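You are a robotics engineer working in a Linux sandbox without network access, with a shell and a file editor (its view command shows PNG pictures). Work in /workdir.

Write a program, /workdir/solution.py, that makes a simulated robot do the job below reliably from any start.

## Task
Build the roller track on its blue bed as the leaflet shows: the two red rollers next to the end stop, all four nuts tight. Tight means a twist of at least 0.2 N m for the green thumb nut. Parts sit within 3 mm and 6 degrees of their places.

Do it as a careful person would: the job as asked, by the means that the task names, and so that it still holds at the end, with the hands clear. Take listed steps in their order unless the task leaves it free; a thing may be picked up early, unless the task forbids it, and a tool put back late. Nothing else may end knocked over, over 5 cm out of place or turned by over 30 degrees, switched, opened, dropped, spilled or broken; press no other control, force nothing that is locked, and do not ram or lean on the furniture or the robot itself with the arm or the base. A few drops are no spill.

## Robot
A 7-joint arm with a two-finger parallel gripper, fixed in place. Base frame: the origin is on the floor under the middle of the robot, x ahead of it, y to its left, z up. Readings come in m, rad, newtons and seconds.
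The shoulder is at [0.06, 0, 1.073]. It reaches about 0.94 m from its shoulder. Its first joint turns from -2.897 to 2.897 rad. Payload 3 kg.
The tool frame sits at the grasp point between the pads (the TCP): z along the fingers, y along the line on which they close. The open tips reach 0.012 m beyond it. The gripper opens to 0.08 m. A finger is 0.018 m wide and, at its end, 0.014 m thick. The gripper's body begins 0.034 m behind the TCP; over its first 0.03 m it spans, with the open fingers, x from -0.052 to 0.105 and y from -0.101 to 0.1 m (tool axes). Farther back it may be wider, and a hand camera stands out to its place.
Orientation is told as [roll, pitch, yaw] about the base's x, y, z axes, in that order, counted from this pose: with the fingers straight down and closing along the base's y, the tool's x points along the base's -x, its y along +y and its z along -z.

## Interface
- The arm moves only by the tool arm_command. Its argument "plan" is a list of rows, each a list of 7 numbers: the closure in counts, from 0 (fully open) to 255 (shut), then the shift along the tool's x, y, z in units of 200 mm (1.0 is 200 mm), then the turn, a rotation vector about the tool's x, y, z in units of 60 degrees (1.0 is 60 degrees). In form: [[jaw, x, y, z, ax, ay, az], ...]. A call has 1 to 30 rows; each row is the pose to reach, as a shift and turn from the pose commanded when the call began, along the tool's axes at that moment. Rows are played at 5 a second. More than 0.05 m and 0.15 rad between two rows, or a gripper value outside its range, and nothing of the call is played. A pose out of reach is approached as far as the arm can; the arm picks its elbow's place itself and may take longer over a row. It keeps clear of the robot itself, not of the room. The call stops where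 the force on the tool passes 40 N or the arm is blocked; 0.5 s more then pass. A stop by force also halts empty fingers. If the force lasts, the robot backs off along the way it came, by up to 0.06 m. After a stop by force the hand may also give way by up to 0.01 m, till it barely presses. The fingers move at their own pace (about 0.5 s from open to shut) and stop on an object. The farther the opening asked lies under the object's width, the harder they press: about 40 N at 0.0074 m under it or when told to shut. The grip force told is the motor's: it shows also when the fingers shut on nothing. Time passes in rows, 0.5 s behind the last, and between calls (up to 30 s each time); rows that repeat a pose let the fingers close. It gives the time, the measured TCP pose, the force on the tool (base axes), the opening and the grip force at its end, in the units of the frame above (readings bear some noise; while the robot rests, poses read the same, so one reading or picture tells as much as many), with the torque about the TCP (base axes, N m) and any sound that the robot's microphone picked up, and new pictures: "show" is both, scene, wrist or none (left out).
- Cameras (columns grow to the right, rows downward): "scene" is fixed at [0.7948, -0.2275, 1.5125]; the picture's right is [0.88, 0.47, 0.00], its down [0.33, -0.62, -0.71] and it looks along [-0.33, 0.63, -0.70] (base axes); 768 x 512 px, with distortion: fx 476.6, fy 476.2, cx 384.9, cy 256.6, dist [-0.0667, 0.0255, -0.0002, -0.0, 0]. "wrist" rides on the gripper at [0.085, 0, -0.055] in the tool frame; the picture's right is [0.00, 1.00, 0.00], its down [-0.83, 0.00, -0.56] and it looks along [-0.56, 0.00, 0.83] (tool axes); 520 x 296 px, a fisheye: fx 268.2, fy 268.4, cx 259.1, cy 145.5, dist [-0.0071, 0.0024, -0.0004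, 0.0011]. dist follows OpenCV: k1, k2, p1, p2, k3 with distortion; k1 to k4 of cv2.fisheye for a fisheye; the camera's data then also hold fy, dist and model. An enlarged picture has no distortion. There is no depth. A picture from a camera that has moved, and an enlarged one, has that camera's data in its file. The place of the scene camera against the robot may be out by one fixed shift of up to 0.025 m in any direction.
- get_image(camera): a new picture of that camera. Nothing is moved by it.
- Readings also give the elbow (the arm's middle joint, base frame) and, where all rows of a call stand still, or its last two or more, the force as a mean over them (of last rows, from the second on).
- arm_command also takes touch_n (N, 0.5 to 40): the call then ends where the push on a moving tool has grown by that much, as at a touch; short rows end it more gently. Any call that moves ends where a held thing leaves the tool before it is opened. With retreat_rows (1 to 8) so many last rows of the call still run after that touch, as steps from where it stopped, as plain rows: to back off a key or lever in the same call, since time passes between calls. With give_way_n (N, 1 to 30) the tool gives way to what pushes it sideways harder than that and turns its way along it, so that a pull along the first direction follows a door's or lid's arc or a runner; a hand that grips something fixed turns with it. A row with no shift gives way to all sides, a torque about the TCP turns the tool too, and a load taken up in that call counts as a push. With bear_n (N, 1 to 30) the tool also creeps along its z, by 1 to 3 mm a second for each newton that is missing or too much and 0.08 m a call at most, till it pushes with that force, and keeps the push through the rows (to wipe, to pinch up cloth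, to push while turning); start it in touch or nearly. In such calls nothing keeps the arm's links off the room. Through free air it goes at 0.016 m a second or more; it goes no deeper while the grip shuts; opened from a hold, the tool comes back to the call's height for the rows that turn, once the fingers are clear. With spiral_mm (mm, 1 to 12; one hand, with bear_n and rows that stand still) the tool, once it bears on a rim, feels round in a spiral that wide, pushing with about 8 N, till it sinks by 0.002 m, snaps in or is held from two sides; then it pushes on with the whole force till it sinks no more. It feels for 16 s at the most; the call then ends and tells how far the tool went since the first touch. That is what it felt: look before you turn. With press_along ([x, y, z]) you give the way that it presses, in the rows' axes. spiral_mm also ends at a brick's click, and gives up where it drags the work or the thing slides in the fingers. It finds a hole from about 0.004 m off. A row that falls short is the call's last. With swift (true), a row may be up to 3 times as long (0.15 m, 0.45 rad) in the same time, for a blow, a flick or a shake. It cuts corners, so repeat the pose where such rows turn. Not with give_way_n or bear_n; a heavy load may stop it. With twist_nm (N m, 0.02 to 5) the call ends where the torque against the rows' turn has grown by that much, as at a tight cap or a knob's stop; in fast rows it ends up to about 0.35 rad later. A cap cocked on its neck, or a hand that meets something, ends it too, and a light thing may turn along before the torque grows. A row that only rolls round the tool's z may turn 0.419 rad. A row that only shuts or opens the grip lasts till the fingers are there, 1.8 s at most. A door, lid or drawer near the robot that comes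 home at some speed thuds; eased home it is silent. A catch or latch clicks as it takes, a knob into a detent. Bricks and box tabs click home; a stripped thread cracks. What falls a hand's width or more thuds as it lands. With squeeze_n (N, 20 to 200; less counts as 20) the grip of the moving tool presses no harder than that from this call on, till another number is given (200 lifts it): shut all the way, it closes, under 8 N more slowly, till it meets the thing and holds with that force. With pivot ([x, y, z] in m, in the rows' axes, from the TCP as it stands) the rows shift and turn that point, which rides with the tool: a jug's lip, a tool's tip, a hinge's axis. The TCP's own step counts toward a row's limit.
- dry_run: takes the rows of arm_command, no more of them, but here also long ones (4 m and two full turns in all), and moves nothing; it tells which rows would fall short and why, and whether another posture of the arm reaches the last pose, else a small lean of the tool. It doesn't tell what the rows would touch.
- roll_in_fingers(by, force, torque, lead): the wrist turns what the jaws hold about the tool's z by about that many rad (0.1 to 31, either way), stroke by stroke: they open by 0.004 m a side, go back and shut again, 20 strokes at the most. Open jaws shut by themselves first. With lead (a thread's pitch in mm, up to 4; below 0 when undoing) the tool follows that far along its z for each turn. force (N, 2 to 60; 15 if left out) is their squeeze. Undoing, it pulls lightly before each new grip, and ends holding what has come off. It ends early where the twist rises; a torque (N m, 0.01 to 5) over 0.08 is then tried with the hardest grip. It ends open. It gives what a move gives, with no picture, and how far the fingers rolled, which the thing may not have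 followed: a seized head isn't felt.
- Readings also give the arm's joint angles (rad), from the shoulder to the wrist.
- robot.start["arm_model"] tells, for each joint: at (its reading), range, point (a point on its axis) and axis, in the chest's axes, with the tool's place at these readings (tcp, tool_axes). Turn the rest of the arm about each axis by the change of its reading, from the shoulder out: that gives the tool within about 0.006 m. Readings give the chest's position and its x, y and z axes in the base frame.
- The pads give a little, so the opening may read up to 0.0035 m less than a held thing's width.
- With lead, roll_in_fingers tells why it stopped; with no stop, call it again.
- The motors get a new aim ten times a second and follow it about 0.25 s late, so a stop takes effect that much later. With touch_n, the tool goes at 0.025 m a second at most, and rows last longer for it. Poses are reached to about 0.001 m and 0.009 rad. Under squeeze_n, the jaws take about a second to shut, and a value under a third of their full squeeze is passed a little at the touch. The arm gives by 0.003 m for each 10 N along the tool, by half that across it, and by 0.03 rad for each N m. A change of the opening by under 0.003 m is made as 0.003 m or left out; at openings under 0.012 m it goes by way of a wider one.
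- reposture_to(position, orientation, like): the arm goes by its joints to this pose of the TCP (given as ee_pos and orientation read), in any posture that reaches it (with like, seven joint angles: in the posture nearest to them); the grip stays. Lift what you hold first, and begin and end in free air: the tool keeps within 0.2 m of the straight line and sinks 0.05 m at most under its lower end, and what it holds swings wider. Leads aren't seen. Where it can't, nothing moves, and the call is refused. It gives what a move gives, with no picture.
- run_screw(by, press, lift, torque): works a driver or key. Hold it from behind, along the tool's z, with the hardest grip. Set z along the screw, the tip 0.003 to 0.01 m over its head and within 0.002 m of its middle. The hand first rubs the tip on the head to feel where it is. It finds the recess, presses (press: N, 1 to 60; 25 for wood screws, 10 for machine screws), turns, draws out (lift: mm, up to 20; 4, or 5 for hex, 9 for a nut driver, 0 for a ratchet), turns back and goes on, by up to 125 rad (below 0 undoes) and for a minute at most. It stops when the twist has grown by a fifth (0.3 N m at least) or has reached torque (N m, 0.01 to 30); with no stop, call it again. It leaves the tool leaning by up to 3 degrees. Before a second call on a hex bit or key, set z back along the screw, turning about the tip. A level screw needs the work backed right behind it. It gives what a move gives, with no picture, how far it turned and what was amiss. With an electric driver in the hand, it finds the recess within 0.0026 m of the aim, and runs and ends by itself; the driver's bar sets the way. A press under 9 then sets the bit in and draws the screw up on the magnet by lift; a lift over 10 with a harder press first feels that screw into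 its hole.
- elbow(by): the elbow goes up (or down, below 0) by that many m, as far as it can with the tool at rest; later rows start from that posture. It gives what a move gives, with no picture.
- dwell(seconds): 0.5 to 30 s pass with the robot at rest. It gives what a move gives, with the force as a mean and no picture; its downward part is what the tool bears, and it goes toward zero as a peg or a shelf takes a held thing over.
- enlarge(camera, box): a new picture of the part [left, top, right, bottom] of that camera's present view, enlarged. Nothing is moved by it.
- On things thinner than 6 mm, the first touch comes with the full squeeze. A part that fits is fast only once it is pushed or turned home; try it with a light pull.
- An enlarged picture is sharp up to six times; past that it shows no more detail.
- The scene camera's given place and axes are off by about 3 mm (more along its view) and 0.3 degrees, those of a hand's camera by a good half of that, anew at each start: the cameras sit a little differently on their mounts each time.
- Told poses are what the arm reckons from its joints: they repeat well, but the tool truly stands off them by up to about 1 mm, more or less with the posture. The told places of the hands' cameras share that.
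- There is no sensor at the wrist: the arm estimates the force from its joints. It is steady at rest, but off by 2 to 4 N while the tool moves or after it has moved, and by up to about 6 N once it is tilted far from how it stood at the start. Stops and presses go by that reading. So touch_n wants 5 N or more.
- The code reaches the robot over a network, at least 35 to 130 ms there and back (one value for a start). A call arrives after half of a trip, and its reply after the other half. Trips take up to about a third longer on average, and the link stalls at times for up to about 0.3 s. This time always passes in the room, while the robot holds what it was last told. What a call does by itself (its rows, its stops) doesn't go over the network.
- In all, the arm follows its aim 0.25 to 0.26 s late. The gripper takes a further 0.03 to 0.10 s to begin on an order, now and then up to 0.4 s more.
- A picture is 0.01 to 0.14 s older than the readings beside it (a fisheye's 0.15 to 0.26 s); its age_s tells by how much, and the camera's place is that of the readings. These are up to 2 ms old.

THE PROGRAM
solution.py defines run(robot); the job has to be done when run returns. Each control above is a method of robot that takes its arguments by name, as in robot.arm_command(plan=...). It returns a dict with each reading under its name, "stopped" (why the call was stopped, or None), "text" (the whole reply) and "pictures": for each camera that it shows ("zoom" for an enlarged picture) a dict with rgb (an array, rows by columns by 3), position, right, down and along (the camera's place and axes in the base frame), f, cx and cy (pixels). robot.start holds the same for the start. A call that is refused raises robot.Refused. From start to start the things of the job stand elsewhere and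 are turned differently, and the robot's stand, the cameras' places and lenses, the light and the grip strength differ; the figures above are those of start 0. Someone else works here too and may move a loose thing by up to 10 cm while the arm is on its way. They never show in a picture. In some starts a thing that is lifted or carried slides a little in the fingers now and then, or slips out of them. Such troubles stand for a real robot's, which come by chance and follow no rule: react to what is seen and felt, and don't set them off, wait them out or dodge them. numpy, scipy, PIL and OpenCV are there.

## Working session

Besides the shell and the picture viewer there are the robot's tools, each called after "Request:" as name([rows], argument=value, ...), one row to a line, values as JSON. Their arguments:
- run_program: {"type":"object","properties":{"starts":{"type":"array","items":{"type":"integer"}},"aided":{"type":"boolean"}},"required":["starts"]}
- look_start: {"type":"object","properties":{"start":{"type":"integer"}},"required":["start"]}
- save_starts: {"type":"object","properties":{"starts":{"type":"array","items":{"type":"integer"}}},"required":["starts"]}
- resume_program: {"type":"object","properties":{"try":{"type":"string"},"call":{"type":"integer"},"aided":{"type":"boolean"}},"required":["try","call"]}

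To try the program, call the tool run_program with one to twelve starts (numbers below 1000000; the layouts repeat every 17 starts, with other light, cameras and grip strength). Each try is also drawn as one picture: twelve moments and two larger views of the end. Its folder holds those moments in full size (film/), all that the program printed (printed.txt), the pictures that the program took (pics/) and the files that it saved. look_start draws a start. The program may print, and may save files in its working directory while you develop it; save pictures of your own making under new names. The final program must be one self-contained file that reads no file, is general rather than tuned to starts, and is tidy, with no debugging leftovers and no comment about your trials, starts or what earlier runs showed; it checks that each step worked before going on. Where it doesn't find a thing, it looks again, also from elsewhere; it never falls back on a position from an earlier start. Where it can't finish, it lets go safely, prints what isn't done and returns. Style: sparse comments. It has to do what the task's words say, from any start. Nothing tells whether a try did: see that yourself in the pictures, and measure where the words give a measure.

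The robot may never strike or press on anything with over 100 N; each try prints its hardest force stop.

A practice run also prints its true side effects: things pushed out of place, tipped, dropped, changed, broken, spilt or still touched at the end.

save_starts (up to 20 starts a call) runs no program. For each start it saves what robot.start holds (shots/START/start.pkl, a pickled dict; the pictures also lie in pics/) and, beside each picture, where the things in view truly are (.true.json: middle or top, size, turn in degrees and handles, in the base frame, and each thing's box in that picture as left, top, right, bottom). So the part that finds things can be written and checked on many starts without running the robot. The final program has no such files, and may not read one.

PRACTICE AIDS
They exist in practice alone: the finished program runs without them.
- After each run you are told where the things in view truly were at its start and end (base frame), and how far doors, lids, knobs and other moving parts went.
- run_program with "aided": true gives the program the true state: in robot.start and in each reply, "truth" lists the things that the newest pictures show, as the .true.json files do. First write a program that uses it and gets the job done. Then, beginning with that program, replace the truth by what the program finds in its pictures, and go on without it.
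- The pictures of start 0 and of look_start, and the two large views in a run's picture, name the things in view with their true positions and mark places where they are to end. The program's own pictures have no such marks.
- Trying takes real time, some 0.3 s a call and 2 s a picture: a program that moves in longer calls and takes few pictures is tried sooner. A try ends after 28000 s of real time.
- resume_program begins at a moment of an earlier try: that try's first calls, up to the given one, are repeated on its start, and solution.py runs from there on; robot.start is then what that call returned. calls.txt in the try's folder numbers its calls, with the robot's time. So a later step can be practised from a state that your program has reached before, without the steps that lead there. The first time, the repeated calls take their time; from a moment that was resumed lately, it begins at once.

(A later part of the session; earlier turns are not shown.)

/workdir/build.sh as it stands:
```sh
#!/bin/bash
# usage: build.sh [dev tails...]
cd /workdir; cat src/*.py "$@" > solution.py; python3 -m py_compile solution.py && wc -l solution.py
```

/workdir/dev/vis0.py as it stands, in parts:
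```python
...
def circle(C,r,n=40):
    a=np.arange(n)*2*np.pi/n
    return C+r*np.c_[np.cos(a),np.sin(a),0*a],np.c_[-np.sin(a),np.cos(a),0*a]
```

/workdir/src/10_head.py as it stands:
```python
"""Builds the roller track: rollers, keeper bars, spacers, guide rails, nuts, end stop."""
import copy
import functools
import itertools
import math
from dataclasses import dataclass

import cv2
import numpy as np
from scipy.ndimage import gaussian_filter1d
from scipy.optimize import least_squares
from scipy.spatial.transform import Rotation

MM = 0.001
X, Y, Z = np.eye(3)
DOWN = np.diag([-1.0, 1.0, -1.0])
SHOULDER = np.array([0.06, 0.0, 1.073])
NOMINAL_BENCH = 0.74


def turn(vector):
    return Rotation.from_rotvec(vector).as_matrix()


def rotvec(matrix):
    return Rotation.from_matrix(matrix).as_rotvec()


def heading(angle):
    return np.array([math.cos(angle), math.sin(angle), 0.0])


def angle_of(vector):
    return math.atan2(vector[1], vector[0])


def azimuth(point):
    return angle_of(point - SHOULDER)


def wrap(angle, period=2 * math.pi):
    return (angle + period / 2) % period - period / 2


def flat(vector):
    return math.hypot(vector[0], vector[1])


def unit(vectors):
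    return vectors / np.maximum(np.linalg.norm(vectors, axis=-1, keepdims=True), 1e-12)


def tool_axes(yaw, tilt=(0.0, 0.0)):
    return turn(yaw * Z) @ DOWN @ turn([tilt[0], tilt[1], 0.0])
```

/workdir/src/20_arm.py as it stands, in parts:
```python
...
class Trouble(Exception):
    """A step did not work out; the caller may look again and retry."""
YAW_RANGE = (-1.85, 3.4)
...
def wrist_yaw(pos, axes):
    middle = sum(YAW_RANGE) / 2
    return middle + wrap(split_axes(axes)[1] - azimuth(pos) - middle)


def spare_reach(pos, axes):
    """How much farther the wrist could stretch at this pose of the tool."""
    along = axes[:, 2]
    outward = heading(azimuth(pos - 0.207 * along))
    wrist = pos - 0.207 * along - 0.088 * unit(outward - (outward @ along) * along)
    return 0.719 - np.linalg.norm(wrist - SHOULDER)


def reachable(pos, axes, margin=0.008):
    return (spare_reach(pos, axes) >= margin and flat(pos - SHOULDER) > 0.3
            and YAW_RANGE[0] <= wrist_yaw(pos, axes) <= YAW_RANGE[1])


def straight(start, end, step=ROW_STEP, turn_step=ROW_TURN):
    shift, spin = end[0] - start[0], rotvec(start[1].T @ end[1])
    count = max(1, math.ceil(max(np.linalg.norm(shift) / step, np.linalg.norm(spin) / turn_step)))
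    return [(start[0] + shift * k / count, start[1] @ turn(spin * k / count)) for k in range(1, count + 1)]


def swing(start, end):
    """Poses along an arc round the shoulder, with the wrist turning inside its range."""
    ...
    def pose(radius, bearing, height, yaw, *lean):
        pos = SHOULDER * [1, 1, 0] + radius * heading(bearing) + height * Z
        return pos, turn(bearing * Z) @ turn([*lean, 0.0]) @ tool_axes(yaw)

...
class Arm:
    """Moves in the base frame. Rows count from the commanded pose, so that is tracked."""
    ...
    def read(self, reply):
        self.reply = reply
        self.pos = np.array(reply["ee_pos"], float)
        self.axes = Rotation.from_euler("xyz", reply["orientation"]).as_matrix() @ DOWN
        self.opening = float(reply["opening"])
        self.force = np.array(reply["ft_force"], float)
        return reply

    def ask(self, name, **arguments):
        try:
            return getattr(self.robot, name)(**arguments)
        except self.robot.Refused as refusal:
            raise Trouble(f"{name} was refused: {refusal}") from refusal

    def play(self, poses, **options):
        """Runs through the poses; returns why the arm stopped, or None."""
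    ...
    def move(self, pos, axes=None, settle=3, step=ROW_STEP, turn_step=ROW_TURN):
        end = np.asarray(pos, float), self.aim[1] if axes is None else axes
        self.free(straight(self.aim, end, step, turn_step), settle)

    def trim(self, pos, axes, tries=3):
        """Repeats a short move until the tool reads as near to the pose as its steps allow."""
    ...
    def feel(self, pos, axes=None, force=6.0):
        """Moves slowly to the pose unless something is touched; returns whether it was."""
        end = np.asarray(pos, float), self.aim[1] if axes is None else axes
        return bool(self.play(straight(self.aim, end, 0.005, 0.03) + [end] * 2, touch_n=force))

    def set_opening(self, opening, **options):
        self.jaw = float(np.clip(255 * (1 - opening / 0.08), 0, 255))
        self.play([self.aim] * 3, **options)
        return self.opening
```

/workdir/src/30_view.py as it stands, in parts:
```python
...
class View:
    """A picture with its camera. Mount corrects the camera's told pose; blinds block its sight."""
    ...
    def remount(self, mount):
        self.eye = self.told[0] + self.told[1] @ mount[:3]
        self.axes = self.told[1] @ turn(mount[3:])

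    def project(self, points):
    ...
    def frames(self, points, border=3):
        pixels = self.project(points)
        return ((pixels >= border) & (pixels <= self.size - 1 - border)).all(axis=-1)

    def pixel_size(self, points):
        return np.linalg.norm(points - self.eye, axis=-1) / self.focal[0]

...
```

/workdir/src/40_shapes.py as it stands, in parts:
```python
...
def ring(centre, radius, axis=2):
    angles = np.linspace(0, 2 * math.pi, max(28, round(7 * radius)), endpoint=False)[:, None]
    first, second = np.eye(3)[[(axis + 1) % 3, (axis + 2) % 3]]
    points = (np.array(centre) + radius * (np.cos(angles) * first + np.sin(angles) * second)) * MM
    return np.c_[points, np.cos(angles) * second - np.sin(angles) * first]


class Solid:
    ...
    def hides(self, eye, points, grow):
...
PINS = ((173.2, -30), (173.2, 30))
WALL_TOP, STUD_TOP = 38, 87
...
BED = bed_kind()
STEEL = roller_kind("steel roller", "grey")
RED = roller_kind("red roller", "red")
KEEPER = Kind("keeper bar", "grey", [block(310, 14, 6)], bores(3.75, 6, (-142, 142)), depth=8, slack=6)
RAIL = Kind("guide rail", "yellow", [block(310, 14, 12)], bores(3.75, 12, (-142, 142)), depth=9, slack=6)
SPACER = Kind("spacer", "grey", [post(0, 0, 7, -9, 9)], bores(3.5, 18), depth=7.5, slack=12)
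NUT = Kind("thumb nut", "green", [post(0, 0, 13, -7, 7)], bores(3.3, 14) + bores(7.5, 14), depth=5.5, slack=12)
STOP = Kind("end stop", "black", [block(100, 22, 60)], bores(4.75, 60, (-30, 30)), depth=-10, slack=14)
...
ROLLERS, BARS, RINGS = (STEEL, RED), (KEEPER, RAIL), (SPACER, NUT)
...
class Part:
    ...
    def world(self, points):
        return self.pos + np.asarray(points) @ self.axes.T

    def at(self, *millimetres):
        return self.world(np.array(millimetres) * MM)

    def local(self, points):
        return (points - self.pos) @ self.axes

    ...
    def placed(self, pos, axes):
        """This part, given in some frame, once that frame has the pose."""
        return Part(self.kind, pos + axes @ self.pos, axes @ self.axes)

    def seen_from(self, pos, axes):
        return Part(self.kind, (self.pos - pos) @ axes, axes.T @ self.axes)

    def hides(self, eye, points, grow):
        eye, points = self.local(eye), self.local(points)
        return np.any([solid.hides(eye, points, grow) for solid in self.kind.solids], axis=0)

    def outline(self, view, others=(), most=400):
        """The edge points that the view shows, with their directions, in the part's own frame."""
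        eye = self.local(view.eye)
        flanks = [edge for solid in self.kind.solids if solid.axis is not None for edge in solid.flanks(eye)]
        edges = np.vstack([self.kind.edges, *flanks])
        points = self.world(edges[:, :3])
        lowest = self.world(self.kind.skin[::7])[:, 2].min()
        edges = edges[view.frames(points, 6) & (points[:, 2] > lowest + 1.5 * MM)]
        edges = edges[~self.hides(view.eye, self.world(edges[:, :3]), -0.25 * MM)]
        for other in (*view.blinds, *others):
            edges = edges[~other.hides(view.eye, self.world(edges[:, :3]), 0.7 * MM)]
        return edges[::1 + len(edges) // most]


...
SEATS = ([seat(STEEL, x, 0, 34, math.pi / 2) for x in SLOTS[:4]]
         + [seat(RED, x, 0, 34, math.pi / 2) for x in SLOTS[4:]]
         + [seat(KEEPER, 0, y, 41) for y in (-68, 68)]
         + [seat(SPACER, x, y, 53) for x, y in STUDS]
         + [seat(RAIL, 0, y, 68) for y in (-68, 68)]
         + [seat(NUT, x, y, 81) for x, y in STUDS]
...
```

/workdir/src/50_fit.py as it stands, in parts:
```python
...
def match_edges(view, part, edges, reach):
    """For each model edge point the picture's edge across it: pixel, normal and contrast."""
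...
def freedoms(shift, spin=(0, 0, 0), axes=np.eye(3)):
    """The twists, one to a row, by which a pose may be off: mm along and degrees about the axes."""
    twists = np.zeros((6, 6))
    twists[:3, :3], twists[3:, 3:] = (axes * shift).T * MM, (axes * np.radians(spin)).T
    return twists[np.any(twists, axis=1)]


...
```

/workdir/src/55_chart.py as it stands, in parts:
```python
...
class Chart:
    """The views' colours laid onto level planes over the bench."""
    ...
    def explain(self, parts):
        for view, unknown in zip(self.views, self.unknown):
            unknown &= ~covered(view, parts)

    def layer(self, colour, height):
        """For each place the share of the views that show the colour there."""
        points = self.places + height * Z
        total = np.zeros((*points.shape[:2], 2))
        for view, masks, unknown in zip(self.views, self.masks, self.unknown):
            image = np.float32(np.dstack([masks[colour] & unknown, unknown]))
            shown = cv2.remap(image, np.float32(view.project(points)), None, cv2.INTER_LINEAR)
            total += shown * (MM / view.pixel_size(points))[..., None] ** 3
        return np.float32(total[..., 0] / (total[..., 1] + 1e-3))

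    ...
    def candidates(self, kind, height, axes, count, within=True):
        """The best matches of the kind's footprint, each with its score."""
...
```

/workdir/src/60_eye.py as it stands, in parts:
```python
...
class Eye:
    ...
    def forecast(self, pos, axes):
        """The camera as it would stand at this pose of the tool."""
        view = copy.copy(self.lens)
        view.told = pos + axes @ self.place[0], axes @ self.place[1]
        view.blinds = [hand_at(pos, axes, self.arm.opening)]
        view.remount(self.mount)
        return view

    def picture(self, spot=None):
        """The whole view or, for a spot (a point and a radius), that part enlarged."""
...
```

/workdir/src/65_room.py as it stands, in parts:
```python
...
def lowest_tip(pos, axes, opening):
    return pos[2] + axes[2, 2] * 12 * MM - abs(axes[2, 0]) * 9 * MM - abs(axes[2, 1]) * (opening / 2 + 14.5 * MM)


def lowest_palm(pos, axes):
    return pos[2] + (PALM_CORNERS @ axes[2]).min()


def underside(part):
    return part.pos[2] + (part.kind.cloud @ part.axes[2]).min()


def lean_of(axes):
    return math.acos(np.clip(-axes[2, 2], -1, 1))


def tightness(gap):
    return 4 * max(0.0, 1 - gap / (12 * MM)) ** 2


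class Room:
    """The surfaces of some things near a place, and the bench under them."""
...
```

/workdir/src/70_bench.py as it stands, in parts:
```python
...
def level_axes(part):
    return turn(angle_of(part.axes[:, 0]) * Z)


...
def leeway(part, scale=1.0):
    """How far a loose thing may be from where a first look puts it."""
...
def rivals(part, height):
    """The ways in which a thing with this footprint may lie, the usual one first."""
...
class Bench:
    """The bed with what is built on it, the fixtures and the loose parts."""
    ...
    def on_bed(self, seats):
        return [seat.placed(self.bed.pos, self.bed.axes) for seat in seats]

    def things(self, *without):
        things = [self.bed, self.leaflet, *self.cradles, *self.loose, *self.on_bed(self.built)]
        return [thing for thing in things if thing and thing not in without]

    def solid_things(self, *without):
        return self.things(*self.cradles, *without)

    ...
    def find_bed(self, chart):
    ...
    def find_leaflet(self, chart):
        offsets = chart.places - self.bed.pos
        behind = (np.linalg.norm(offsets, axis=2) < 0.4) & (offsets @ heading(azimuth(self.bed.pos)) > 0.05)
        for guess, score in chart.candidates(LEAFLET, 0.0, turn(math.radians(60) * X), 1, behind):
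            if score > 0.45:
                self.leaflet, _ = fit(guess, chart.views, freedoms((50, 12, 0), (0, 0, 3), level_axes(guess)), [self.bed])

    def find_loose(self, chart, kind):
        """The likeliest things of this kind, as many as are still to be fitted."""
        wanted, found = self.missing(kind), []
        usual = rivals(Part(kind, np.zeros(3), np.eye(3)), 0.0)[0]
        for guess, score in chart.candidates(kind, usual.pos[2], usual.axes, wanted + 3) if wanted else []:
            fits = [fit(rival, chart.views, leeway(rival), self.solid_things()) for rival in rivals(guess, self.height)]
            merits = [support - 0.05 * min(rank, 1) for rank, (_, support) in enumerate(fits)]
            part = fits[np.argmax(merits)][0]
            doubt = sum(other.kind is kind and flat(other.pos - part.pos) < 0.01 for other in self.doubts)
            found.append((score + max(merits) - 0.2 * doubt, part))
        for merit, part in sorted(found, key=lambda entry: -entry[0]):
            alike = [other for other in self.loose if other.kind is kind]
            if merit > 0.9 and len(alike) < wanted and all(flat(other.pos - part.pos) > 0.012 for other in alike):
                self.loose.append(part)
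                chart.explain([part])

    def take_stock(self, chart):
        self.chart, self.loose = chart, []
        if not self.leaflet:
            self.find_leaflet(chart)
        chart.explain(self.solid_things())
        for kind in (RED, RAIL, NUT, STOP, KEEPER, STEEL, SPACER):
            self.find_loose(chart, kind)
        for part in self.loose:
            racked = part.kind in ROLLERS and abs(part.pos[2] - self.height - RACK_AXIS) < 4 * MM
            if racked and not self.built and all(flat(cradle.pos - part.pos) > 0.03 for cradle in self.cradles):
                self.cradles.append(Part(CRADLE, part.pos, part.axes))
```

View /workdir/tmp/a0.png

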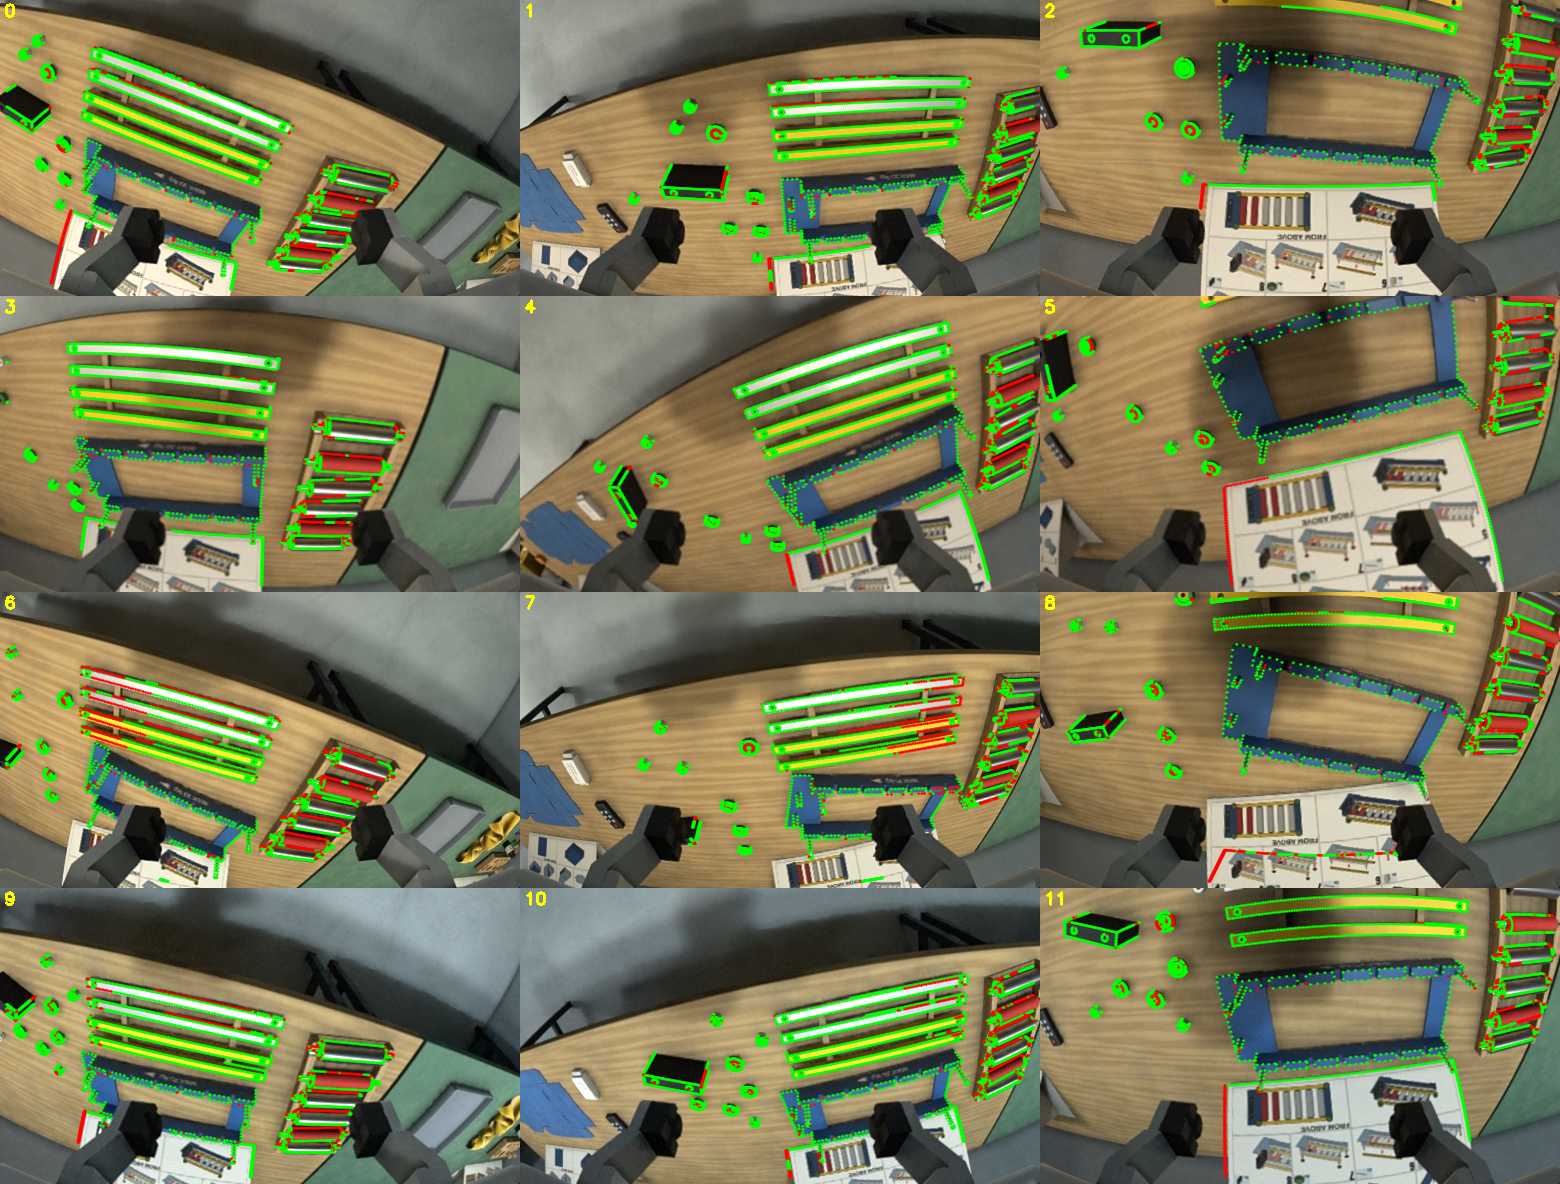

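```bash
cd /workdir && python3 - <<'E'
s=open('src/10_head.py').read()
s=s.replace('''def tool_axes(yaw, tilt=(0.0, 0.0)):
    return turn(yaw * Z) @ DOWN @ turn([tilt[0], tilt[1], 0.0])''','''def tool_axes(yaw, roll=0.0, pitch=0.0):
    return turn(yaw * Z) @ DOWN @ turn(roll * X) @ turn(pitch * Y)''')
open('src/10_head.py','w').write(s)
s=open('src/70_bench.py').read()
s=s.replace('''        if not self.leaflet:
            self.find_leaflet(chart)
        chart.explain(self.solid_things())''','''        if not self.leaflet:
            chart.explain([self.bed])
            self.find_leaflet(chart)
        chart.explain(self.solid_things())''')
s=s.replace("fits = [fit(rival, chart.views, leeway(rival), self.solid_things()) for rival in rivals(guess, self.height)]",
"views = chart.nearest_views(guess.pos)\n            fits = [fit(rival, views, leeway(rival), self.solid_things()) for rival in rivals(guess, self.height)]")
open('src/70_bench.py','w').write(s)
s=open('src/55_chart.py').read()
s=s.replace('''    def layer(self''','''    def nearest_views(self, point):
        return sorted((view for view in self.views if view.frames(point)), key=lambda view: view.pixel_size(point))[:4]

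    def layer(self''')
open('src/55_chart.py','w').write(s)
s=open('src/40_shapes.py').read()
s=s.replace('''        for other in (*view.blinds, *others):
            edges = edges[~other.hides(view.eye, self.world(edges[:, :3]), 0.7 * MM)]
        return edges[::1 + len(edges) // most]''','''        edges = edges[::1 + len(edges) // (2 * most)]
        edges = edges[~hidden(view, self.world(edges[:, :3]), others, 0.7 * MM)]
        return edges[::1 + len(edges) // most]


def hidden(view, points, others, grow):
    """Which of the points lie behind the view's blinds or the other things."""
    rays = points - view.eye
    found = np.zeros(len(points), bool)
    for other in (*view.blinds, *others):
        apart = np.linalg.norm(np.cross(unit(rays), other.pos - view.eye), axis=1)
        if (apart < np.linalg.norm(other.kind.extent) + grow).any():
            found |= other.hides(view.eye, points, grow)
    return found''')
open('src/40_shapes.py','w').write(s)
E
cat > src/75_grasps.py <<'E'


# ---------------------------------------------------------------- choosing how to hold things

LEAST_GAP = 1.0 * MM
CARRY_HEIGHT = 0.1


def both_ways(*amounts):
    return [0.0, *(sign * amount for amount in amounts for sign in (1, -1))]


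def spins(kind):
    return np.arange(24) * math.pi / 12 if kind in RINGS else (0.0, math.pi)


def holds(part, height, most_lean):
    """Poses of the tool that grip the part, each with its cost."""
    kind = part.kind
    rolls = both_ways(8, 15, 20, 24, 27, 30) if kind in ROLLERS else [0.0]
    slides = both_ways(10, 20) if kind in ROLLERS else [0.0]
    for yaw, roll, pitch in itertools.product(spins(kind), rolls, both_ways(10, 20, 30, 45)):
        axes = part.axes @ tool_axes(yaw, math.radians(roll), math.radians(pitch))
        if lean_of(axes) <= most_lean:
            for slide in slides:
                pos = part.at(slide, 0, 0) + (kind.depth - 12 * MM) * axes[:, 2]
                sunk = height + 1.5 * MM - lowest_tip(pos, axes, kind.width + kind.slack)
                pos = pos + max(sunk, 0.0) / axes[2, 2] * axes[:, 2]
                yield (roll / 25) ** 2 + (pitch / 18) ** 2 + abs(slide) / 20, pos, axes


def squared(held):
    """The held part, in the tool's frame, as the pads line it up."""
    up = unit(held.axes[:, 2] * [1, 0, 1])
    return Part(held.kind, held.pos * [1, 0, 1], np.c_[np.cross(Y, up), Y, up])


def tool_pose(held, target, spin=0.0):
    """Where the tool must be for the held part to lie at the target."""
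    axes = target.axes @ turn(spin * Z) @ held.axes.T
    return target.pos - axes @ held.pos, axes


def release_rise(held, target, pos, axes):
    """A keeper is let go above its seat, as the finger tips would meet the rollers."""
    return max(0.0, target.pos[2] - lowest_tip(pos, axes, held.kind.width)) if held.kind is KEEPER else 0.0


def best_placing(held, target, room, near_yaw):
    """The cost and the spin about the target's upright at which the held part is best set there."""
    best = math.inf, None
    options = [(spin, *tool_pose(held, target, spin)) for spin in spins(held.kind)]
    for cost, spin, pos, axes in sorted((0.1 * abs(wrist_yaw(pos, axes) - near_yaw), spin, pos, axes) for spin, pos, axes in options):
        pos = pos + release_rise(held, target, pos, axes) * Z
        if cost < best[0] and reachable(pos, axes, 4 * MM) and reachable(pos + 0.07 * Z, axes, 2 * MM):
            gap = room.gap(pos, axes, held.kind.width + 2 * MM)
            if gap > LEAST_GAP and cost + tightness(gap) < best[0]:
                best = cost + tightness(gap), spin
    return best


def best_hold(part, room, near_yaw, most_lean, use=lambda held, yaw: 0.0):
    """The pose in which the part is best taken, or None; use adds what a hold costs later on."""
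    best = math.inf, None
    options = [(cost + 0.1 * abs(wrist_yaw(pos, axes) - near_yaw), pos, axes)
               for cost, pos, axes in holds(part, room.height, most_lean) if reachable(pos, axes, 6 * MM)]
    for cost, pos, axes in sorted(options, key=lambda option: option[0]):
        if cost >= best[0]:
            break
        gap = math.inf
        for offset in (0 * Z, -0.02 * axes[:, 2], -0.05 * axes[:, 2], 0.015 * Z, 0.04 * Z):
            if gap > LEAST_GAP and cost + tightness(gap) < best[0]:
                gap = min(gap, room.gap(pos + offset, axes, part.kind.width + part.kind.slack))
        cost += tightness(gap) + 0.5 * tightness(spare_reach(pos, axes) / 2)
        if gap > LEAST_GAP and cost < best[0]:
            cost += use(squared(part.seen_from(pos, axes)), wrist_yaw(pos, axes))
            best = min(best, (cost, (pos, axes)), key=lambda option: option[0])
    return best[1]


def free_sweep(pos, room):
    """The widest range of wrist yaws through which the open hand can turn round a nut."""
    yaws = np.linspace(YAW_RANGE[0] + 0.1, YAW_RANGE[1] - 0.1, 51)
    clear = [room.gap(pos, tool_axes(azimuth(pos) + yaw), NUT.width + 0.01) > 5 * MM for yaw in yaws]
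    runs = [[yaw for yaw, _ in run] for free, run in itertools.groupby(zip(yaws, clear), key=lambda pair: pair[1]) if free]
    widest = max(runs, key=len, default=[0.0])
    return widest[0], widest[-1]
E
cat > src/80_hand.py <<'E'


# ---------------------------------------------------------------- moving, looking, taking and setting down

SURVEY = [(0.37, 42), (0.37, 12), (0.37, -18), (0.37, -48), (0.65, -55), (0.65, -30), (0.65, -5), (0.65, 20), (0.65, 45)]
DETOURS = [(0.0, 0.0), (0.0, 0.06), (0.06, 0.06), (0.06, 0.14), (0.15, 0.14)]
STANCES = [(yaw, back, 0, 0, 0) for yaw in (-1.6, 0.0, 1.6, 3.1) for back in (0.1, 0.2)] + [
    (1.6, 0.13, 0.35, 0, 0), (1.6, 0.13, -0.35, 0, 0), (0, 0.13, 0, 0.35, 0), (0, 0.13, 0, -0.35, 0),
    (0, 0.12, 0, 0, 0.08), (0, 0.12, 0, 0, -0.08)]


def spots_on(part):
    """Where to look closely at a part: points with the radius round them."""
    if part.kind in BARS:
        return [(part.at(x, 0, 0), 0.03) for x in (-138, 138)]
    return [(part.pos, part.kind.extent.max() + 0.016)]


class Worker:
    def __init__(self, robot):
        self.arm = Arm(robot)
        self.eye = Eye(self.arm)
        self.bench = Bench()
        self.held, self.source = None, None

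    @property
    def yaw(self):
        return wrist_yaw(*self.arm.aim)

    def lacking_height(self, pos, axes):
        lows = [lowest_tip(pos, axes, self.arm.opening), lowest_palm(pos, axes)]
        if self.held:
            lows.append(underside(self.held.placed(pos, axes)))
        return max(0.0, self.bench.height + CARRY_HEIGHT - min(lows))

    def tall_room(self):
        return Room([self.bench.leaflet] if self.bench.leaflet else [], self.bench.height)

    def rise(self):
        lack = self.lacking_height(*self.arm.aim)
        if lack > 2 * MM and self.arm.feel(self.arm.aim[0] + lack * Z, force=15.0):
            raise Trouble("the hand was stopped on its way up")

    def go(self, pos, axes):
        """To the pose, or to the height over it at which nothing on the bench is in the way."""
        self.rise()
        start, end = self.arm.aim, (pos + self.lacking_height(pos, axes) * Z, axes)
        room, load = self.tall_room(), (self.arm.opening, self.held)
        least = min(15 * MM, *(room.gap(*pose, *load) - 2 * MM for pose in (start, end)))
        lack = max(self.lacking_height(*pose) for pose in swing(start, end))
        for up, inward in DETOURS:
            first, last = ((at + (up + lack) * Z - inward * heading(azimuth(at)), held) for at, held in (start, end))
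            poses = straight(start, first) + swing(first, last) + straight(last, end)
            if all(spare_reach(*pose) > 0 and room.gap(*pose, *load) > least for pose in poses):
                self.arm.free(poses)
                return self.check_grip()
        raise Trouble("there is no clear way for the hand")

    def check_grip(self):
        if self.held and not -4 * MM < self.arm.opening - self.held.kind.width < 1.5 * MM:
            raise Trouble(f"the {self.held.kind.name} is not held squarely")

    def vantage(self, spots, axes, others):
        """A pose, if possible with these axes, from which the camera sees all the spots."""
        centres = np.array([point for point, _ in spots])
        points = np.vstack([point + min(radius * 0.6, 0.02) * np.array([X, -X, Y, -Y]) for point, radius in spots])
        room, middle = self.tall_room(), centres.mean(axis=0)
        inward = np.cross(heading(azimuth(middle)), Z)
        for lean, back, side, ahead in itertools.product(
                (0.0, 0.35), (0.1, 0.14, 0.18, 0.23), both_ways(0.04, 0.08, 0.13), (-0.04, 0.0, 0.04, 0.08)):
            turned = turn(lean * inward) @ axes
            pos = middle + turned @ (ahead, side, -back)
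            pos = pos + self.lacking_height(pos, turned) * Z
            view = self.eye.forecast(pos, turned)
            load = [self.held.placed(pos, turned)] if self.held else []
            if (reachable(pos, turned, 3 * MM) and view.frames(points, 8).all() and not hidden(view, points, load, 2 * MM).any()
                    and not hidden(view, centres, others, -MM).any() and room.gap(pos, turned, self.arm.opening, self.held) > 15 * MM):
                return pos, turned
        raise Trouble("there is no place to look from")

    def observe(self, spots, axes, others=(), wide=False):
        if not self.held and self.arm.opening < 0.07:
            self.rise()
            self.arm.set_opening(0.08)
        self.go(*self.vantage(spots, axes, others))
        return [self.eye.picture(spot) for spot in spots + [None] * wide]

    def survey_views(self, bearing):
        self.rise()
        self.arm.set_opening(0.08)
        views = []
        for radius, angle in SURVEY:
            toward = bearing + math.radians(angle)
            self.go(SHOULDER * [1, 1, 0] + radius * heading(toward) + (self.bench.height + 0.3) * Z, tool_axes(toward))
            views.append(self.eye.picture())
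        return views

    def chart(self, views, bearing):
        return Chart(views, SHOULDER * [1, 1, 0] + 0.5 * heading(bearing) + self.bench.height * Z, 0.62)

    def calibrate(self, ring):
        """Sights one ring from many sides, which gives the camera's mount and the bench's height."""
        sightings, top = [], ring.at(0, 0, ring.kind.half[2] / MM)
        for yaw, back, roll, pitch, side in STANCES:
            axes = tool_axes(azimuth(top) + yaw, roll, pitch)
            pos = top + axes @ (0.0, side, -back)
            if reachable(pos, axes) and self.tall_room().gap(pos, axes, 0.08) > 0.02:
                self.go(pos, axes)
                view = self.eye.picture((ring.pos, 0.028))
                seen, support = fit(ring, [view], freedoms((7, 7, 0)), self.bench.solid_things(ring))
                if support > 0.65:
                    sightings.append((view, view.project(seen.pos + top - ring.pos)))
        if len(sightings) < 9:
            return False
        mount, point, misses = self.eye.calibrate(sightings, top)
        if np.median(misses) > 0.35 * MM:
            return False
        self.eye.mount, self.bench.height = mount, point[2] - 2 * ring.kind.half[2]
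        return True

    def examine(self, part, axes):
        """Looks closely at a loose part and corrects its pose."""
        others = self.bench.solid_things(part)
        views = self.observe(spots_on(part), axes, others, wide=part.kind in BARS)
        guesses = [part] + (rivals(part, self.bench.height) if part.kind in BARS else [])
        found, _ = max((fit(guess, views, leeway(guess), others) for guess in guesses), key=lambda result: result[1])
        found, support = fit(found, views, leeway(found, 0.25), others)
        if support < 0.5:
            self.bench.doubts.append(part)
            raise Trouble(f"the {part.kind.name} is not where it was seen")
        part.pos, part.axes = found.pos, found.axes

    def grip(self, part, pos, axes):
        """Takes the part with the tool at this pose and lifts it."""
        arm, kind = self.arm, part.kind
        arm.set_opening(kind.width + kind.slack)
        self.go(pos + self.lacking_height(pos, axes) / axes[2, 2] * axes[:, 2], axes)
        above = pos - (kind.depth + kind.half[2] + 6 * MM) * axes[:, 2]
        if arm.feel(above):
            raise Trouble(f"something is in the way of the {kind.name}")
        arm.trim(above, axes)
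        if arm.feel(pos) and np.linalg.norm(arm.pos - pos) > 2 * MM:
            raise Trouble(f"the fingers met something at the {kind.name}")
        arm.set_opening(0.0, squeeze_n=32.0 if kind is NUT else 200.0)
        self.held, self.source = squared(part.seen_from(arm.pos, arm.axes)), part
        self.bench.loose.remove(part)
        self.check_grip()
        self.rise()
        self.inspect_grip()

    def inspect_grip(self):
        """Sees how the held part sits in the fingers, as it may have slid."""
        self.check_grip()
        arm, kind = self.arm, self.held.kind
        part = self.held.placed(arm.pos, arm.axes)
        view = self.eye.picture((part.pos, 0.025) if kind in RINGS else None)
        part, support = fit(part, [view], freedoms((0 if kind in BARS else 0.5, 0.3, 4), (0, 1.5, 0.2), arm.axes))
        if support < 0.4:
            raise Trouble(f"the {kind.name} has shifted in the fingers")
        self.held = part.seen_from(arm.pos, arm.axes)

    def shortfall(self, target):
        return self.held.placed(self.arm.pos, self.arm.axes).pos[2] - target.pos[2]

    def lower(self, target, spin, entry, allowed):
        """Brings the held part down on the target from entry above it; returns whether it is within allowed of it."""
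        arm = self.arm
        pos, axes = tool_pose(self.held, target, spin)
        self.go(pos, axes)
        self.inspect_grip()
        pos, axes = tool_pose(self.held, target, spin)
        rise = release_rise(self.held, target, pos, axes)
        above, end = pos + (entry + 9 * MM) * Z, pos + (rise or -2.5 * MM) * Z
        if arm.feel(above, axes):
            return False
        arm.trim(above, axes)
        for searching in (True, True, False):
            arm.feel(np.array([*arm.aim[0][:2], end[2]]))
            if self.shortfall(target) > rise + allowed:
                self.inspect_grip()
            if self.shortfall(target) <= rise + allowed:
                return True
            if searching and entry:
                arm.press_and_search()
        return False

    def let_go(self):
        opening, self.held = self.held.kind.width + (4 if self.held.kind in ROLLERS else 6) * MM, None
        self.arm.set_opening(opening)
        self.rise()
E
cat > src/85_job.py <<'E'


# ---------------------------------------------------------------- the job

NUT_TWIST = 0.28
MOST_LEAN = math.radians(48)


def guides(seat):
    """The places on the bed (mm) that take this seat's part, and how far above the seat it meets them."""
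    x, y, z = seat.pos / MM
    bottom = z - seat.kind.half[2] / MM
    if seat.kind in ROLLERS:
        return [(x, side * 68, WALL_TOP) for side in (-1, 1)], 14 * MM
    if seat.kind is STOP:
        return [(*pin, WALL_TOP) for pin in PINS], (WALL_TOP - bottom) * MM
    return [(end, y, STUD_TOP) for end in ((-142, 142) if seat.kind in BARS else (x,))], (STUD_TOP - bottom) * MM


class Builder(Worker):
    def find_work(self):
        """Finds the bed, first where the scene camera suggests, then calibrates the hand camera."""
        bench = self.bench
        scene = View(self.arm.ask("get_image", camera="scene")["pictures"]["scene"])
        overview = Chart([scene], SHOULDER * [1, 1, 0] + bench.height * Z, 0.9, 4 * MM)
        bearings = [azimuth(bed.pos) for bed, _ in overview.candidates(BED, 0.0, np.eye(3), 1)]
        for bearing in bearings + [azimuth(self.arm.pos) + change for change in (0.0, 0.9, -0.9)]:
            chart = self.chart(self.survey_views(bearing), bearing)
            if bench.find_bed(chart):
                break
        else:
            raise Trouble("the bed was not found")
        if abs(wrap(azimuth(bench.bed.pos) - bearing)) > 0.2:
            bearing = azimuth(bench.bed.pos)
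            chart = self.chart(self.survey_views(bearing), bearing)
        bench.take_stock(chart, (NUT, SPACER))
        rings = sorted(bench.loose, key=lambda ring: abs(flat(ring.pos - SHOULDER) - 0.55) + 0.3 * (ring.kind is NUT))
        if not any(self.calibrate(ring) for ring in rings):
            raise Trouble("the hand camera could not be calibrated")
        for view in chart.views:
            view.remount(self.eye.mount)
        self.take_stock(self.chart(chart.views, bearing))

    def take_stock(self, chart):
        if not self.bench.find_bed(chart):
            raise Trouble("the bed was not found")
        self.bench.take_stock(chart)

    def survey(self):
        bearing = azimuth(self.bench.bed.pos)
        self.take_stock(self.chart(self.survey_views(bearing), bearing))

    def locate_bed(self, places, axes):
        bench = self.bench
        views = self.observe([(bench.bed.at(*place), 0.026) for place in places], axes, wide=True)
        others = bench.solid_things(bench.bed) + ([self.held.placed(self.arm.pos, self.arm.axes)] if self.held else [])
        level = Part(BED, np.array([*bench.bed.pos[:2], bench.height]), level_axes(bench.bed))
        bed, support = fit(level, views, freedoms((3, 3, 1), (0.1, 0.1, 0.8)), others)
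        if support < 0.5:
            raise Trouble("the bed is not where it was seen")
        bench.bed = bed

    def hold_for(self, part, target):
        """The best way to take the part so that it can then be set at the target."""
        room, there = self.bench.room(part.pos, part), self.bench.room(target.pos, part)
        most_lean = 0.05 if part.kind is NUT else MOST_LEAN
        return best_hold(part, room, self.yaw, most_lean, lambda held, yaw: best_placing(held, target, there, yaw)[0])

    def fetch(self, seat):
        bench, [target] = self.bench, self.bench.on_bed([seat])
        parts = sorted((part for part in bench.loose if part.kind is seat.kind), key=lambda part: flat(part.pos - SHOULDER))
        for part in parts:
            if hold := self.hold_for(part, target):
                self.examine(part, hold[1])
                if hold := self.hold_for(part, target):
                    return self.grip(part, *hold)
        raise Trouble(f"no {seat.kind.name} can be taken")

    def insert(self, seat):
        bench, (places, entry) = self.bench, guides(seat)
        for _ in range(3):
            [target] = bench.on_bed([seat])
            room = bench.room(target.pos)
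            _, spin = best_placing(self.held, target, room, YAW_RANGE[1] if seat.kind is NUT else self.yaw)
            if spin is None:
                raise Trouble(f"there is no room to fit the {seat.kind.name}")
            self.locate_bed(places, tool_pose(self.held, target, spin)[1])
            if self.lower(*bench.on_bed([seat]), spin, entry, 9 * MM if seat.kind is NUT else 1.6 * MM):
                return
            self.rise()
        raise Trouble(f"the {seat.kind.name} did not go into its place")

    def tighten(self, seat):
        """Runs the nut down in strokes, until it also resists a slow twist."""
        arm, [target] = self.arm, self.bench.on_bed([seat])
        centre = target.pos + 8 * MM * Z
        low, high = free_sweep(centre, self.bench.room(centre))
        if high - low < 0.5:
            raise Trouble("there is no room to turn the nut")
        turned, resisted = 0.0, False
        while turned < 60:
            before = self.yaw
            if resisted and arm.roll(min(0.45, before - low), 0.03, twist_nm=NUT_TWIST):
                return
            resisted = arm.roll(self.yaw - low, 0.4, feed=MM / math.tau, twist_nm=NUT_TWIST)
            turned += max(before - self.yaw, 0.5)
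            self.held = None
            arm.set_opening(NUT.width + 8 * MM)
            arm.roll(self.yaw - high, 0.4)
            arm.move(centre, tool_axes(azimuth(centre) + high))
            arm.trim(*arm.aim)
            if abs(arm.set_opening(0.0) - NUT.width) > 4 * MM:
                raise Trouble("the nut is no longer on its stud")

    def is_seated(self, seat):
        [target] = self.bench.on_bed([seat])
        others = self.bench.solid_things()
        views = self.observe(spots_on(target), self.arm.aim[1], wide=seat.kind in BARS)
        free = freedoms((1, 1, 4), (0, 0 if seat.kind in RINGS else 1.5, 0 if seat.kind in RINGS else 0.5), target.axes)
        part, support = fit(target, views, free, others)
        ends = np.array([(side * seat.kind.extent[0], 0, 0) for side in (-1, 1)])
        return support > 0.45 and np.linalg.norm(part.world(ends) - target.world(ends), axis=1).max() < 2.6 * MM

    def fill(self, seat):
        self.fetch(seat)
        self.insert(seat)
        if seat.kind is NUT:
            self.tighten(seat)
            self.arm.set_opening(NUT.width + 8 * MM)
        else:
            self.let_go()
        if not self.is_seated(seat):
            raise Trouble(f"the {seat.kind.name} does not sit in its place")
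        self.bench.built.append(seat)

    def build(self):
        self.find_work()
        for seat in SEATS:
            self.fill(seat)


def run(robot):
    Builder(robot).build()
E
python3 - <<'E'
s=open('/workdir/src/70_bench.py').read()
s=s.replace("def take_stock(self, chart):","def take_stock(self, chart, kinds=(RED, RAIL, NUT, STOP, KEEPER, STEEL, SPACER)):").replace("for kind in (RED, RAIL, NUT, STOP, KEEPER, STEEL, SPACER):","for kind in kinds:")
open('/workdir/src/70_bench.py','w').write(s)
s=open('/workdir/src/20_arm.py').read()
s=s.replace('''    def set_opening''','''    def roll(self, angle, step, feed=0.0, **options):
        """Turns about the tool's z, advancing by feed for each radian; returns whether it was stopped."""
        pos, axes = self.aim
        angles = np.linspace(0, angle, 1 + math.ceil(abs(angle) / step))[1:]
        return bool(self.play([(pos + feed * part * axes[:, 2], axes @ turn(part * Z)) for part in angles], **options))

    def press_and_search(self):
        """Bears down gently and feels round for the way in."""
        self.play([self.aim] * 3, bear_n=8.0, spiral_mm=3.0, press_along=(-self.aim[1][2]).tolist())
        self.aim = self.pos, self.axes

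    def set_opening''')
open('/workdir/src/20_arm.py','w').write(s)
E
cat > dev/log.py <<'E'

# ---- dev logging
import pickle, time, traceback, sys
LOG = open('log.txt', 'w'); CALLS = open('moves.txt', 'w'); T0 = time.time(); NCALL = [0]; NPIC = [0]
def fm(v, d=1): return '(' + ' '.join(f'{x:.{d}f}' for x in np.ravel(v)) + ')'
def say(*a):
    print(f'[{NCALL[0]}]', *a, file=LOG, flush=True); print('##', *a, file=CALLS, flush=True)
_ask = Arm.ask
def _logged(self, name, **arguments):
    r = _ask(self, name, **arguments); NCALL[0] += 1
    if 'ee_pos' not in r: return r
    opts = ' '.join(f'{k}={v:.3g}' if isinstance(v, float) else f'{k}' for k, v in arguments.items() if k != 'plan')
    extra = [l for l in r['text'].split('\n') if not l.startswith(('time', 'ee_pos', 'orientation', 'ft_', 'opening', 'grip_force', 'joint', 'elbow', 'chest', 'mean force', 'stopped in', 'stops so far'))]
    why = (r['stopped'] or '').replace('the force on the tool changed by as much as was asked', 'TOUCH').split('; the commanded')[0].replace('stopped in ', '')
    line_ = f"{NCALL[0]} t{r['time']:.0f} {name[:4]}{len(arguments.get('plan', []))} {opts} p{fm(np.array(r['ee_pos']) * 1e3)} o{fm(np.degrees(r['orientation']))} F{fm(r['ft_force'])} T{fm(r['ft_torque'], 2)} op{r['opening'] * 1e3:.1f}/{r['grip_force']:.0f} {why} " + ' '.join(extra)
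    print(line_, file=CALLS, flush=True)
    if extra or (why and 'TOUCH' not in why and 'torque grew' not in why): print('   !', f'[{NCALL[0]}]', why[:150], ' '.join(extra)[:200], file=LOG, flush=True)
    return r
Arm.ask = _logged
def overlay(view, parts, others):
    im = np.ascontiguousarray(np.clip(view.rgb[..., ::-1] * (110 / max(view.rgb.mean(), 40)), 0, 255).astype(np.uint8))
    for p in parts:
        e = p.outline(view, [o for o in others if o is not p], 250)
        if not len(e): continue
        px, n, c = match_edges(view, p, e, .6e-3); q = view.project(p.world(e[:, :3]))
        ok = (np.linalg.norm(px - q, axis=1) < 2 * np.maximum(.2e-3 / view.pixel_size(p.world(e[:, :3])), .7)) & (c > .1)
        for (x, y), o in zip(q, ok): cv2.circle(im, (int(x * 16), int(y * 16)), 12, (0, 255, 0) if o else (0, 0, 255), -1, cv2.LINE_AA, 4)
    return im
_fit = fit
def fit(part, views, free, others=()):
    p, q = _fit(part, views, free, others)
    f = sys._getframe(1); who = f.f_code.co_name
    if who.startswith('<'): who = f.f_back.f_code.co_name
    if not who.startswith(('find_', 'calibrate')):
        d = (p.pos - part.pos) @ part.axes * 1e3; r = np.degrees(rotvec(part.axes.T @ p.axes))
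        say(f'  {who} {part.kind.name[:6]} q{q:.2f} d{fm(d)} r{fm(r)} at{fm(p.pos * 1e3)}')
        for i, v in enumerate(views): cv2.imwrite(f'fit_{NCALL[0]:04d}_{who[:7]}_{part.kind.name[:3]}{i}.jpg', overlay(v, [p], others), [1, 80])
    return p, q
def traced(cls, name, describe=None):
    old = getattr(cls, name)
    def new(self, *a, **k):
        if describe is None: say(name, *[f'{x.kind.name} {fm(x.pos * 1e3, 0)}' for x in a if isinstance(x, Part)], f'real{time.time() - T0:.0f}')
        r = old(self, *a, **k)
        if describe: say(name, describe(self, r, *a))
        return r
    setattr(cls, name, new)
traced(Builder, 'fill')
traced(Eye, 'calibrate', lambda s, r, *a: f'mount{fm(r[0] * 1e3)} point{fm(r[1] * 1e3)} miss{fm(r[2] * 1e3, 2)}')
traced(Bench, 'take_stock', lambda s, r, *a: f'bed{fm(s.bed.pos * 1e3)} yaw{math.degrees(angle_of(s.bed.axes[:, 0])):.1f} leaf{s.leaflet and fm(s.bed.local(s.leaflet.pos) * 1e3, 0)} ' + ' '.join(p.kind.name[:2] + fm(p.pos * 1e3, 0) for p in s.loose) + f' real{time.time() - T0:.0f}')
traced(Worker, 'grip', lambda s, r, p, pos, axes: f'lean{math.degrees(lean_of(axes)):.0f} yaw{wrist_yaw(pos, axes):.1f} held{fm(s.held.pos * 1e3)} op{s.arm.opening * 1e3:.1f} grip{s.arm.reply["grip_force"]:.0f}')
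traced(Worker, 'lower', lambda s, r, t, *a: f'{r} off{fm((s.held.placed(s.arm.pos, s.arm.axes).pos - t.pos) @ t.axes * 1e3)} F{fm(s.arm.force)}')
_run = run
def run(robot):
    try: _run(robot)
    except Exception: say('CRASH', traceback.format_exc()[-900:]); print('crash', traceback.format_exc()[-300:])
    say('END', f'real{time.time() - T0:.0f}')
E
./build.sh dev/log.py
```

```text
1353 solution.py
```

Request:
run_program(starts=[7,2])

```text
start 7: the program ran to its end; ended at 329 s after 144 calls; force stops 0; side effects: none; picture: runs/017_start7/film.png
truly, at the start (base frame, m): track bed middle [0.399, 0.538, 0.783], turned -44.0 degrees; steel roller middle [0.0, 0.63, 0.764], turned -145.0 degrees; steel roller middle [0.229, 0.791, 0.764], turned -145.0 degrees; steel roller middle [0.092, 0.695, 0.764], turned -145.0 degrees; steel roller middle [0.138, 0.727, 0.764], turned -145.0 degrees; red brake roller middle [0.046, 0.663, 0.764], turned -145.0 degrees; red brake roller middle [0.183, 0.759, 0.764], turned -145.0 degrees; keeper bar middle [0.206, 0.398, 0.753], turned -45.0 degrees; yellow guide rail middle [0.256, 0.447, 0.756], turned -45.0 degrees; keeper bar middle [0.231, 0.422, 0.753], turned -45.0 degrees; yellow guide rail middle [0.281, 0.472, 0.756], turned -45.0 degrees; short spacer middle [0.486, 0.265, 0.749], turned -107.0 degrees; short spacer middle [0.688, 0.423, 0.749], turned 108.0 degrees; short spacer middle [0.474, 0.317, 0.749], turned 95.0 degrees; short spacer middle [0.629, 0.3, 0.749], turned -13.0 degrees; end stop middle [0.684, 0.224, 0.77], turned 177.0 degrees
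truly, at the end (base frame, m): track bed middle [0.399, 0.538, 0.783], turned -44.0 degrees; steel roller middle [0.304, 0.63, 0.773], turned 136.0 degrees; steel roller middle [0.403, 0.533, 0.773], turned -44.0 degrees; steel roller middle [0.338, 0.598, 0.773], turned 136.0 degrees; steel roller middle [0.37, 0.566, 0.773], turned -44.0 degrees; red brake roller middle [0.047, 0.663, 0.764], turned -145.0 degrees; red brake roller middle [0.184, 0.76, 0.764], turned -145.0 degrees; keeper bar middle [0.206, 0.398, 0.753], turned -45.0 degrees; yellow guide rail middle [0.256, 0.447, 0.756], turned -45.0 degrees; keeper bar middle [0.231, 0.422, 0.753], turned -45.0 degrees; yellow guide rail middle [0.281, 0.472, 0.756], turned -45.0 degrees; short spacer middle [0.486, 0.265, 0.749], turned -107.0 degrees; short spacer middle [0.688, 0.423, 0.749], turned 108.0 degrees; short spacer middle [0.474, 0.317, 0.749], turned 95.0 degrees; short spacer middle [0.629, 0.3, 0.749], turned -13.0 degrees; end stop middle [0.684, 0.224, 0.77], turned 177.0 degrees
crash line 1293, in build
    self.fill(seat)
    ~~~~~~~~~^^^^^^
  File "solution.py", line 1340, in new
    r = old(self, *a, **k)
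  File "solution.py", line 1287, in fill
    raise Trouble(f"the {seat.kind.name} does not sit in its place")
<run_path>.Trouble: the steel roller does not sit in its place

start 2: the program ran to its end; ended at 137 s after 52 calls; force stops 0; side effects: none; picture: runs/017_start2/film.png
truly, at the start (base frame, m): track bed middle [0.589, 0.363, 0.783], turned -43.0 degrees; steel roller middle [0.282, 0.496, 0.764], turned -137.0 degrees; steel roller middle [0.486, 0.688, 0.764], turned -137.0 degrees; steel roller middle [0.364, 0.573, 0.764], turned -137.0 degrees; steel roller middle [0.404, 0.611, 0.764], turned -137.0 degrees; red brake roller middle [0.323, 0.534, 0.764], turned -137.0 degrees; red brake roller middle [0.445, 0.65, 0.764], turned -137.0 degrees; keeper bar middle [0.416, 0.218, 0.753], turned -49.0 degrees; yellow guide rail middle [0.469, 0.263, 0.756], turned -49.0 degrees; keeper bar middle [0.442, 0.24, 0.753], turned -49.0 degrees; yellow guide rail middle [0.496, 0.287, 0.756], turned -49.0 degrees; short spacer middle [0.902, -0.06, 0.749], turned 100.0 degrees; short spacer middle [0.749, -0.128, 0.749], turned -70.0 degrees; short spacer middle [0.648, -0.022, 0.749], turned -135.0 degrees; short spacer middle [0.837, 0.2, 0.749], turned 114.0 degrees; end stop middle [0.779, -0.051, 0.77], turned -67.0 degrees
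truly, at the end (base frame, m): track bed middle [0.589, 0.363, 0.783], turned -43.0 degrees; steel roller middle [0.282, 0.496, 0.764], turned -137.0 degrees; steel roller middle [0.486, 0.688, 0.764], turned -137.0 degrees; steel roller middle [0.364, 0.573, 0.764], turned -137.0 degrees; steel roller middle [0.404, 0.611, 0.764], turned -137.0 degrees; red brake roller middle [0.323, 0.534, 0.764], turned -137.0 degrees; red brake roller middle [0.445, 0.65, 0.764], turned -137.0 degrees; keeper bar middle [0.416, 0.218, 0.753], turned -49.0 degrees; yellow guide rail middle [0.469, 0.263, 0.756], turned -49.0 degrees; keeper bar middle [0.442, 0.24, 0.753], turned -49.0 degrees; yellow guide rail middle [0.496, 0.287, 0.756], turned -49.0 degrees; short spacer middle [0.902, -0.06, 0.749], turned 100.0 degrees; short spacer middle [0.749, -0.128, 0.749], turned -70.0 degrees; short spacer middle [0.648, -0.022, 0.749], turned -135.0 degrees; short spacer middle [0.837, 0.2, 0.749], turned 114.0 degrees; end stop middle [0.779, -0.051, 0.77], turned -67.0 degrees
crash    ~~~~~~~~~~^^^^^^
  File "solution.py", line 1228, in fetch
    self.examine(part, hold[1])
    ~~~~~~~~~~~~^^^^^^^^^^^^^^^
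  File "solution.py", line 1094, in examine
    raise Trouble(f"the {part.kind.name} is not where it was seen")
<run_path>.Trouble: the steel roller is not where it was seen
```

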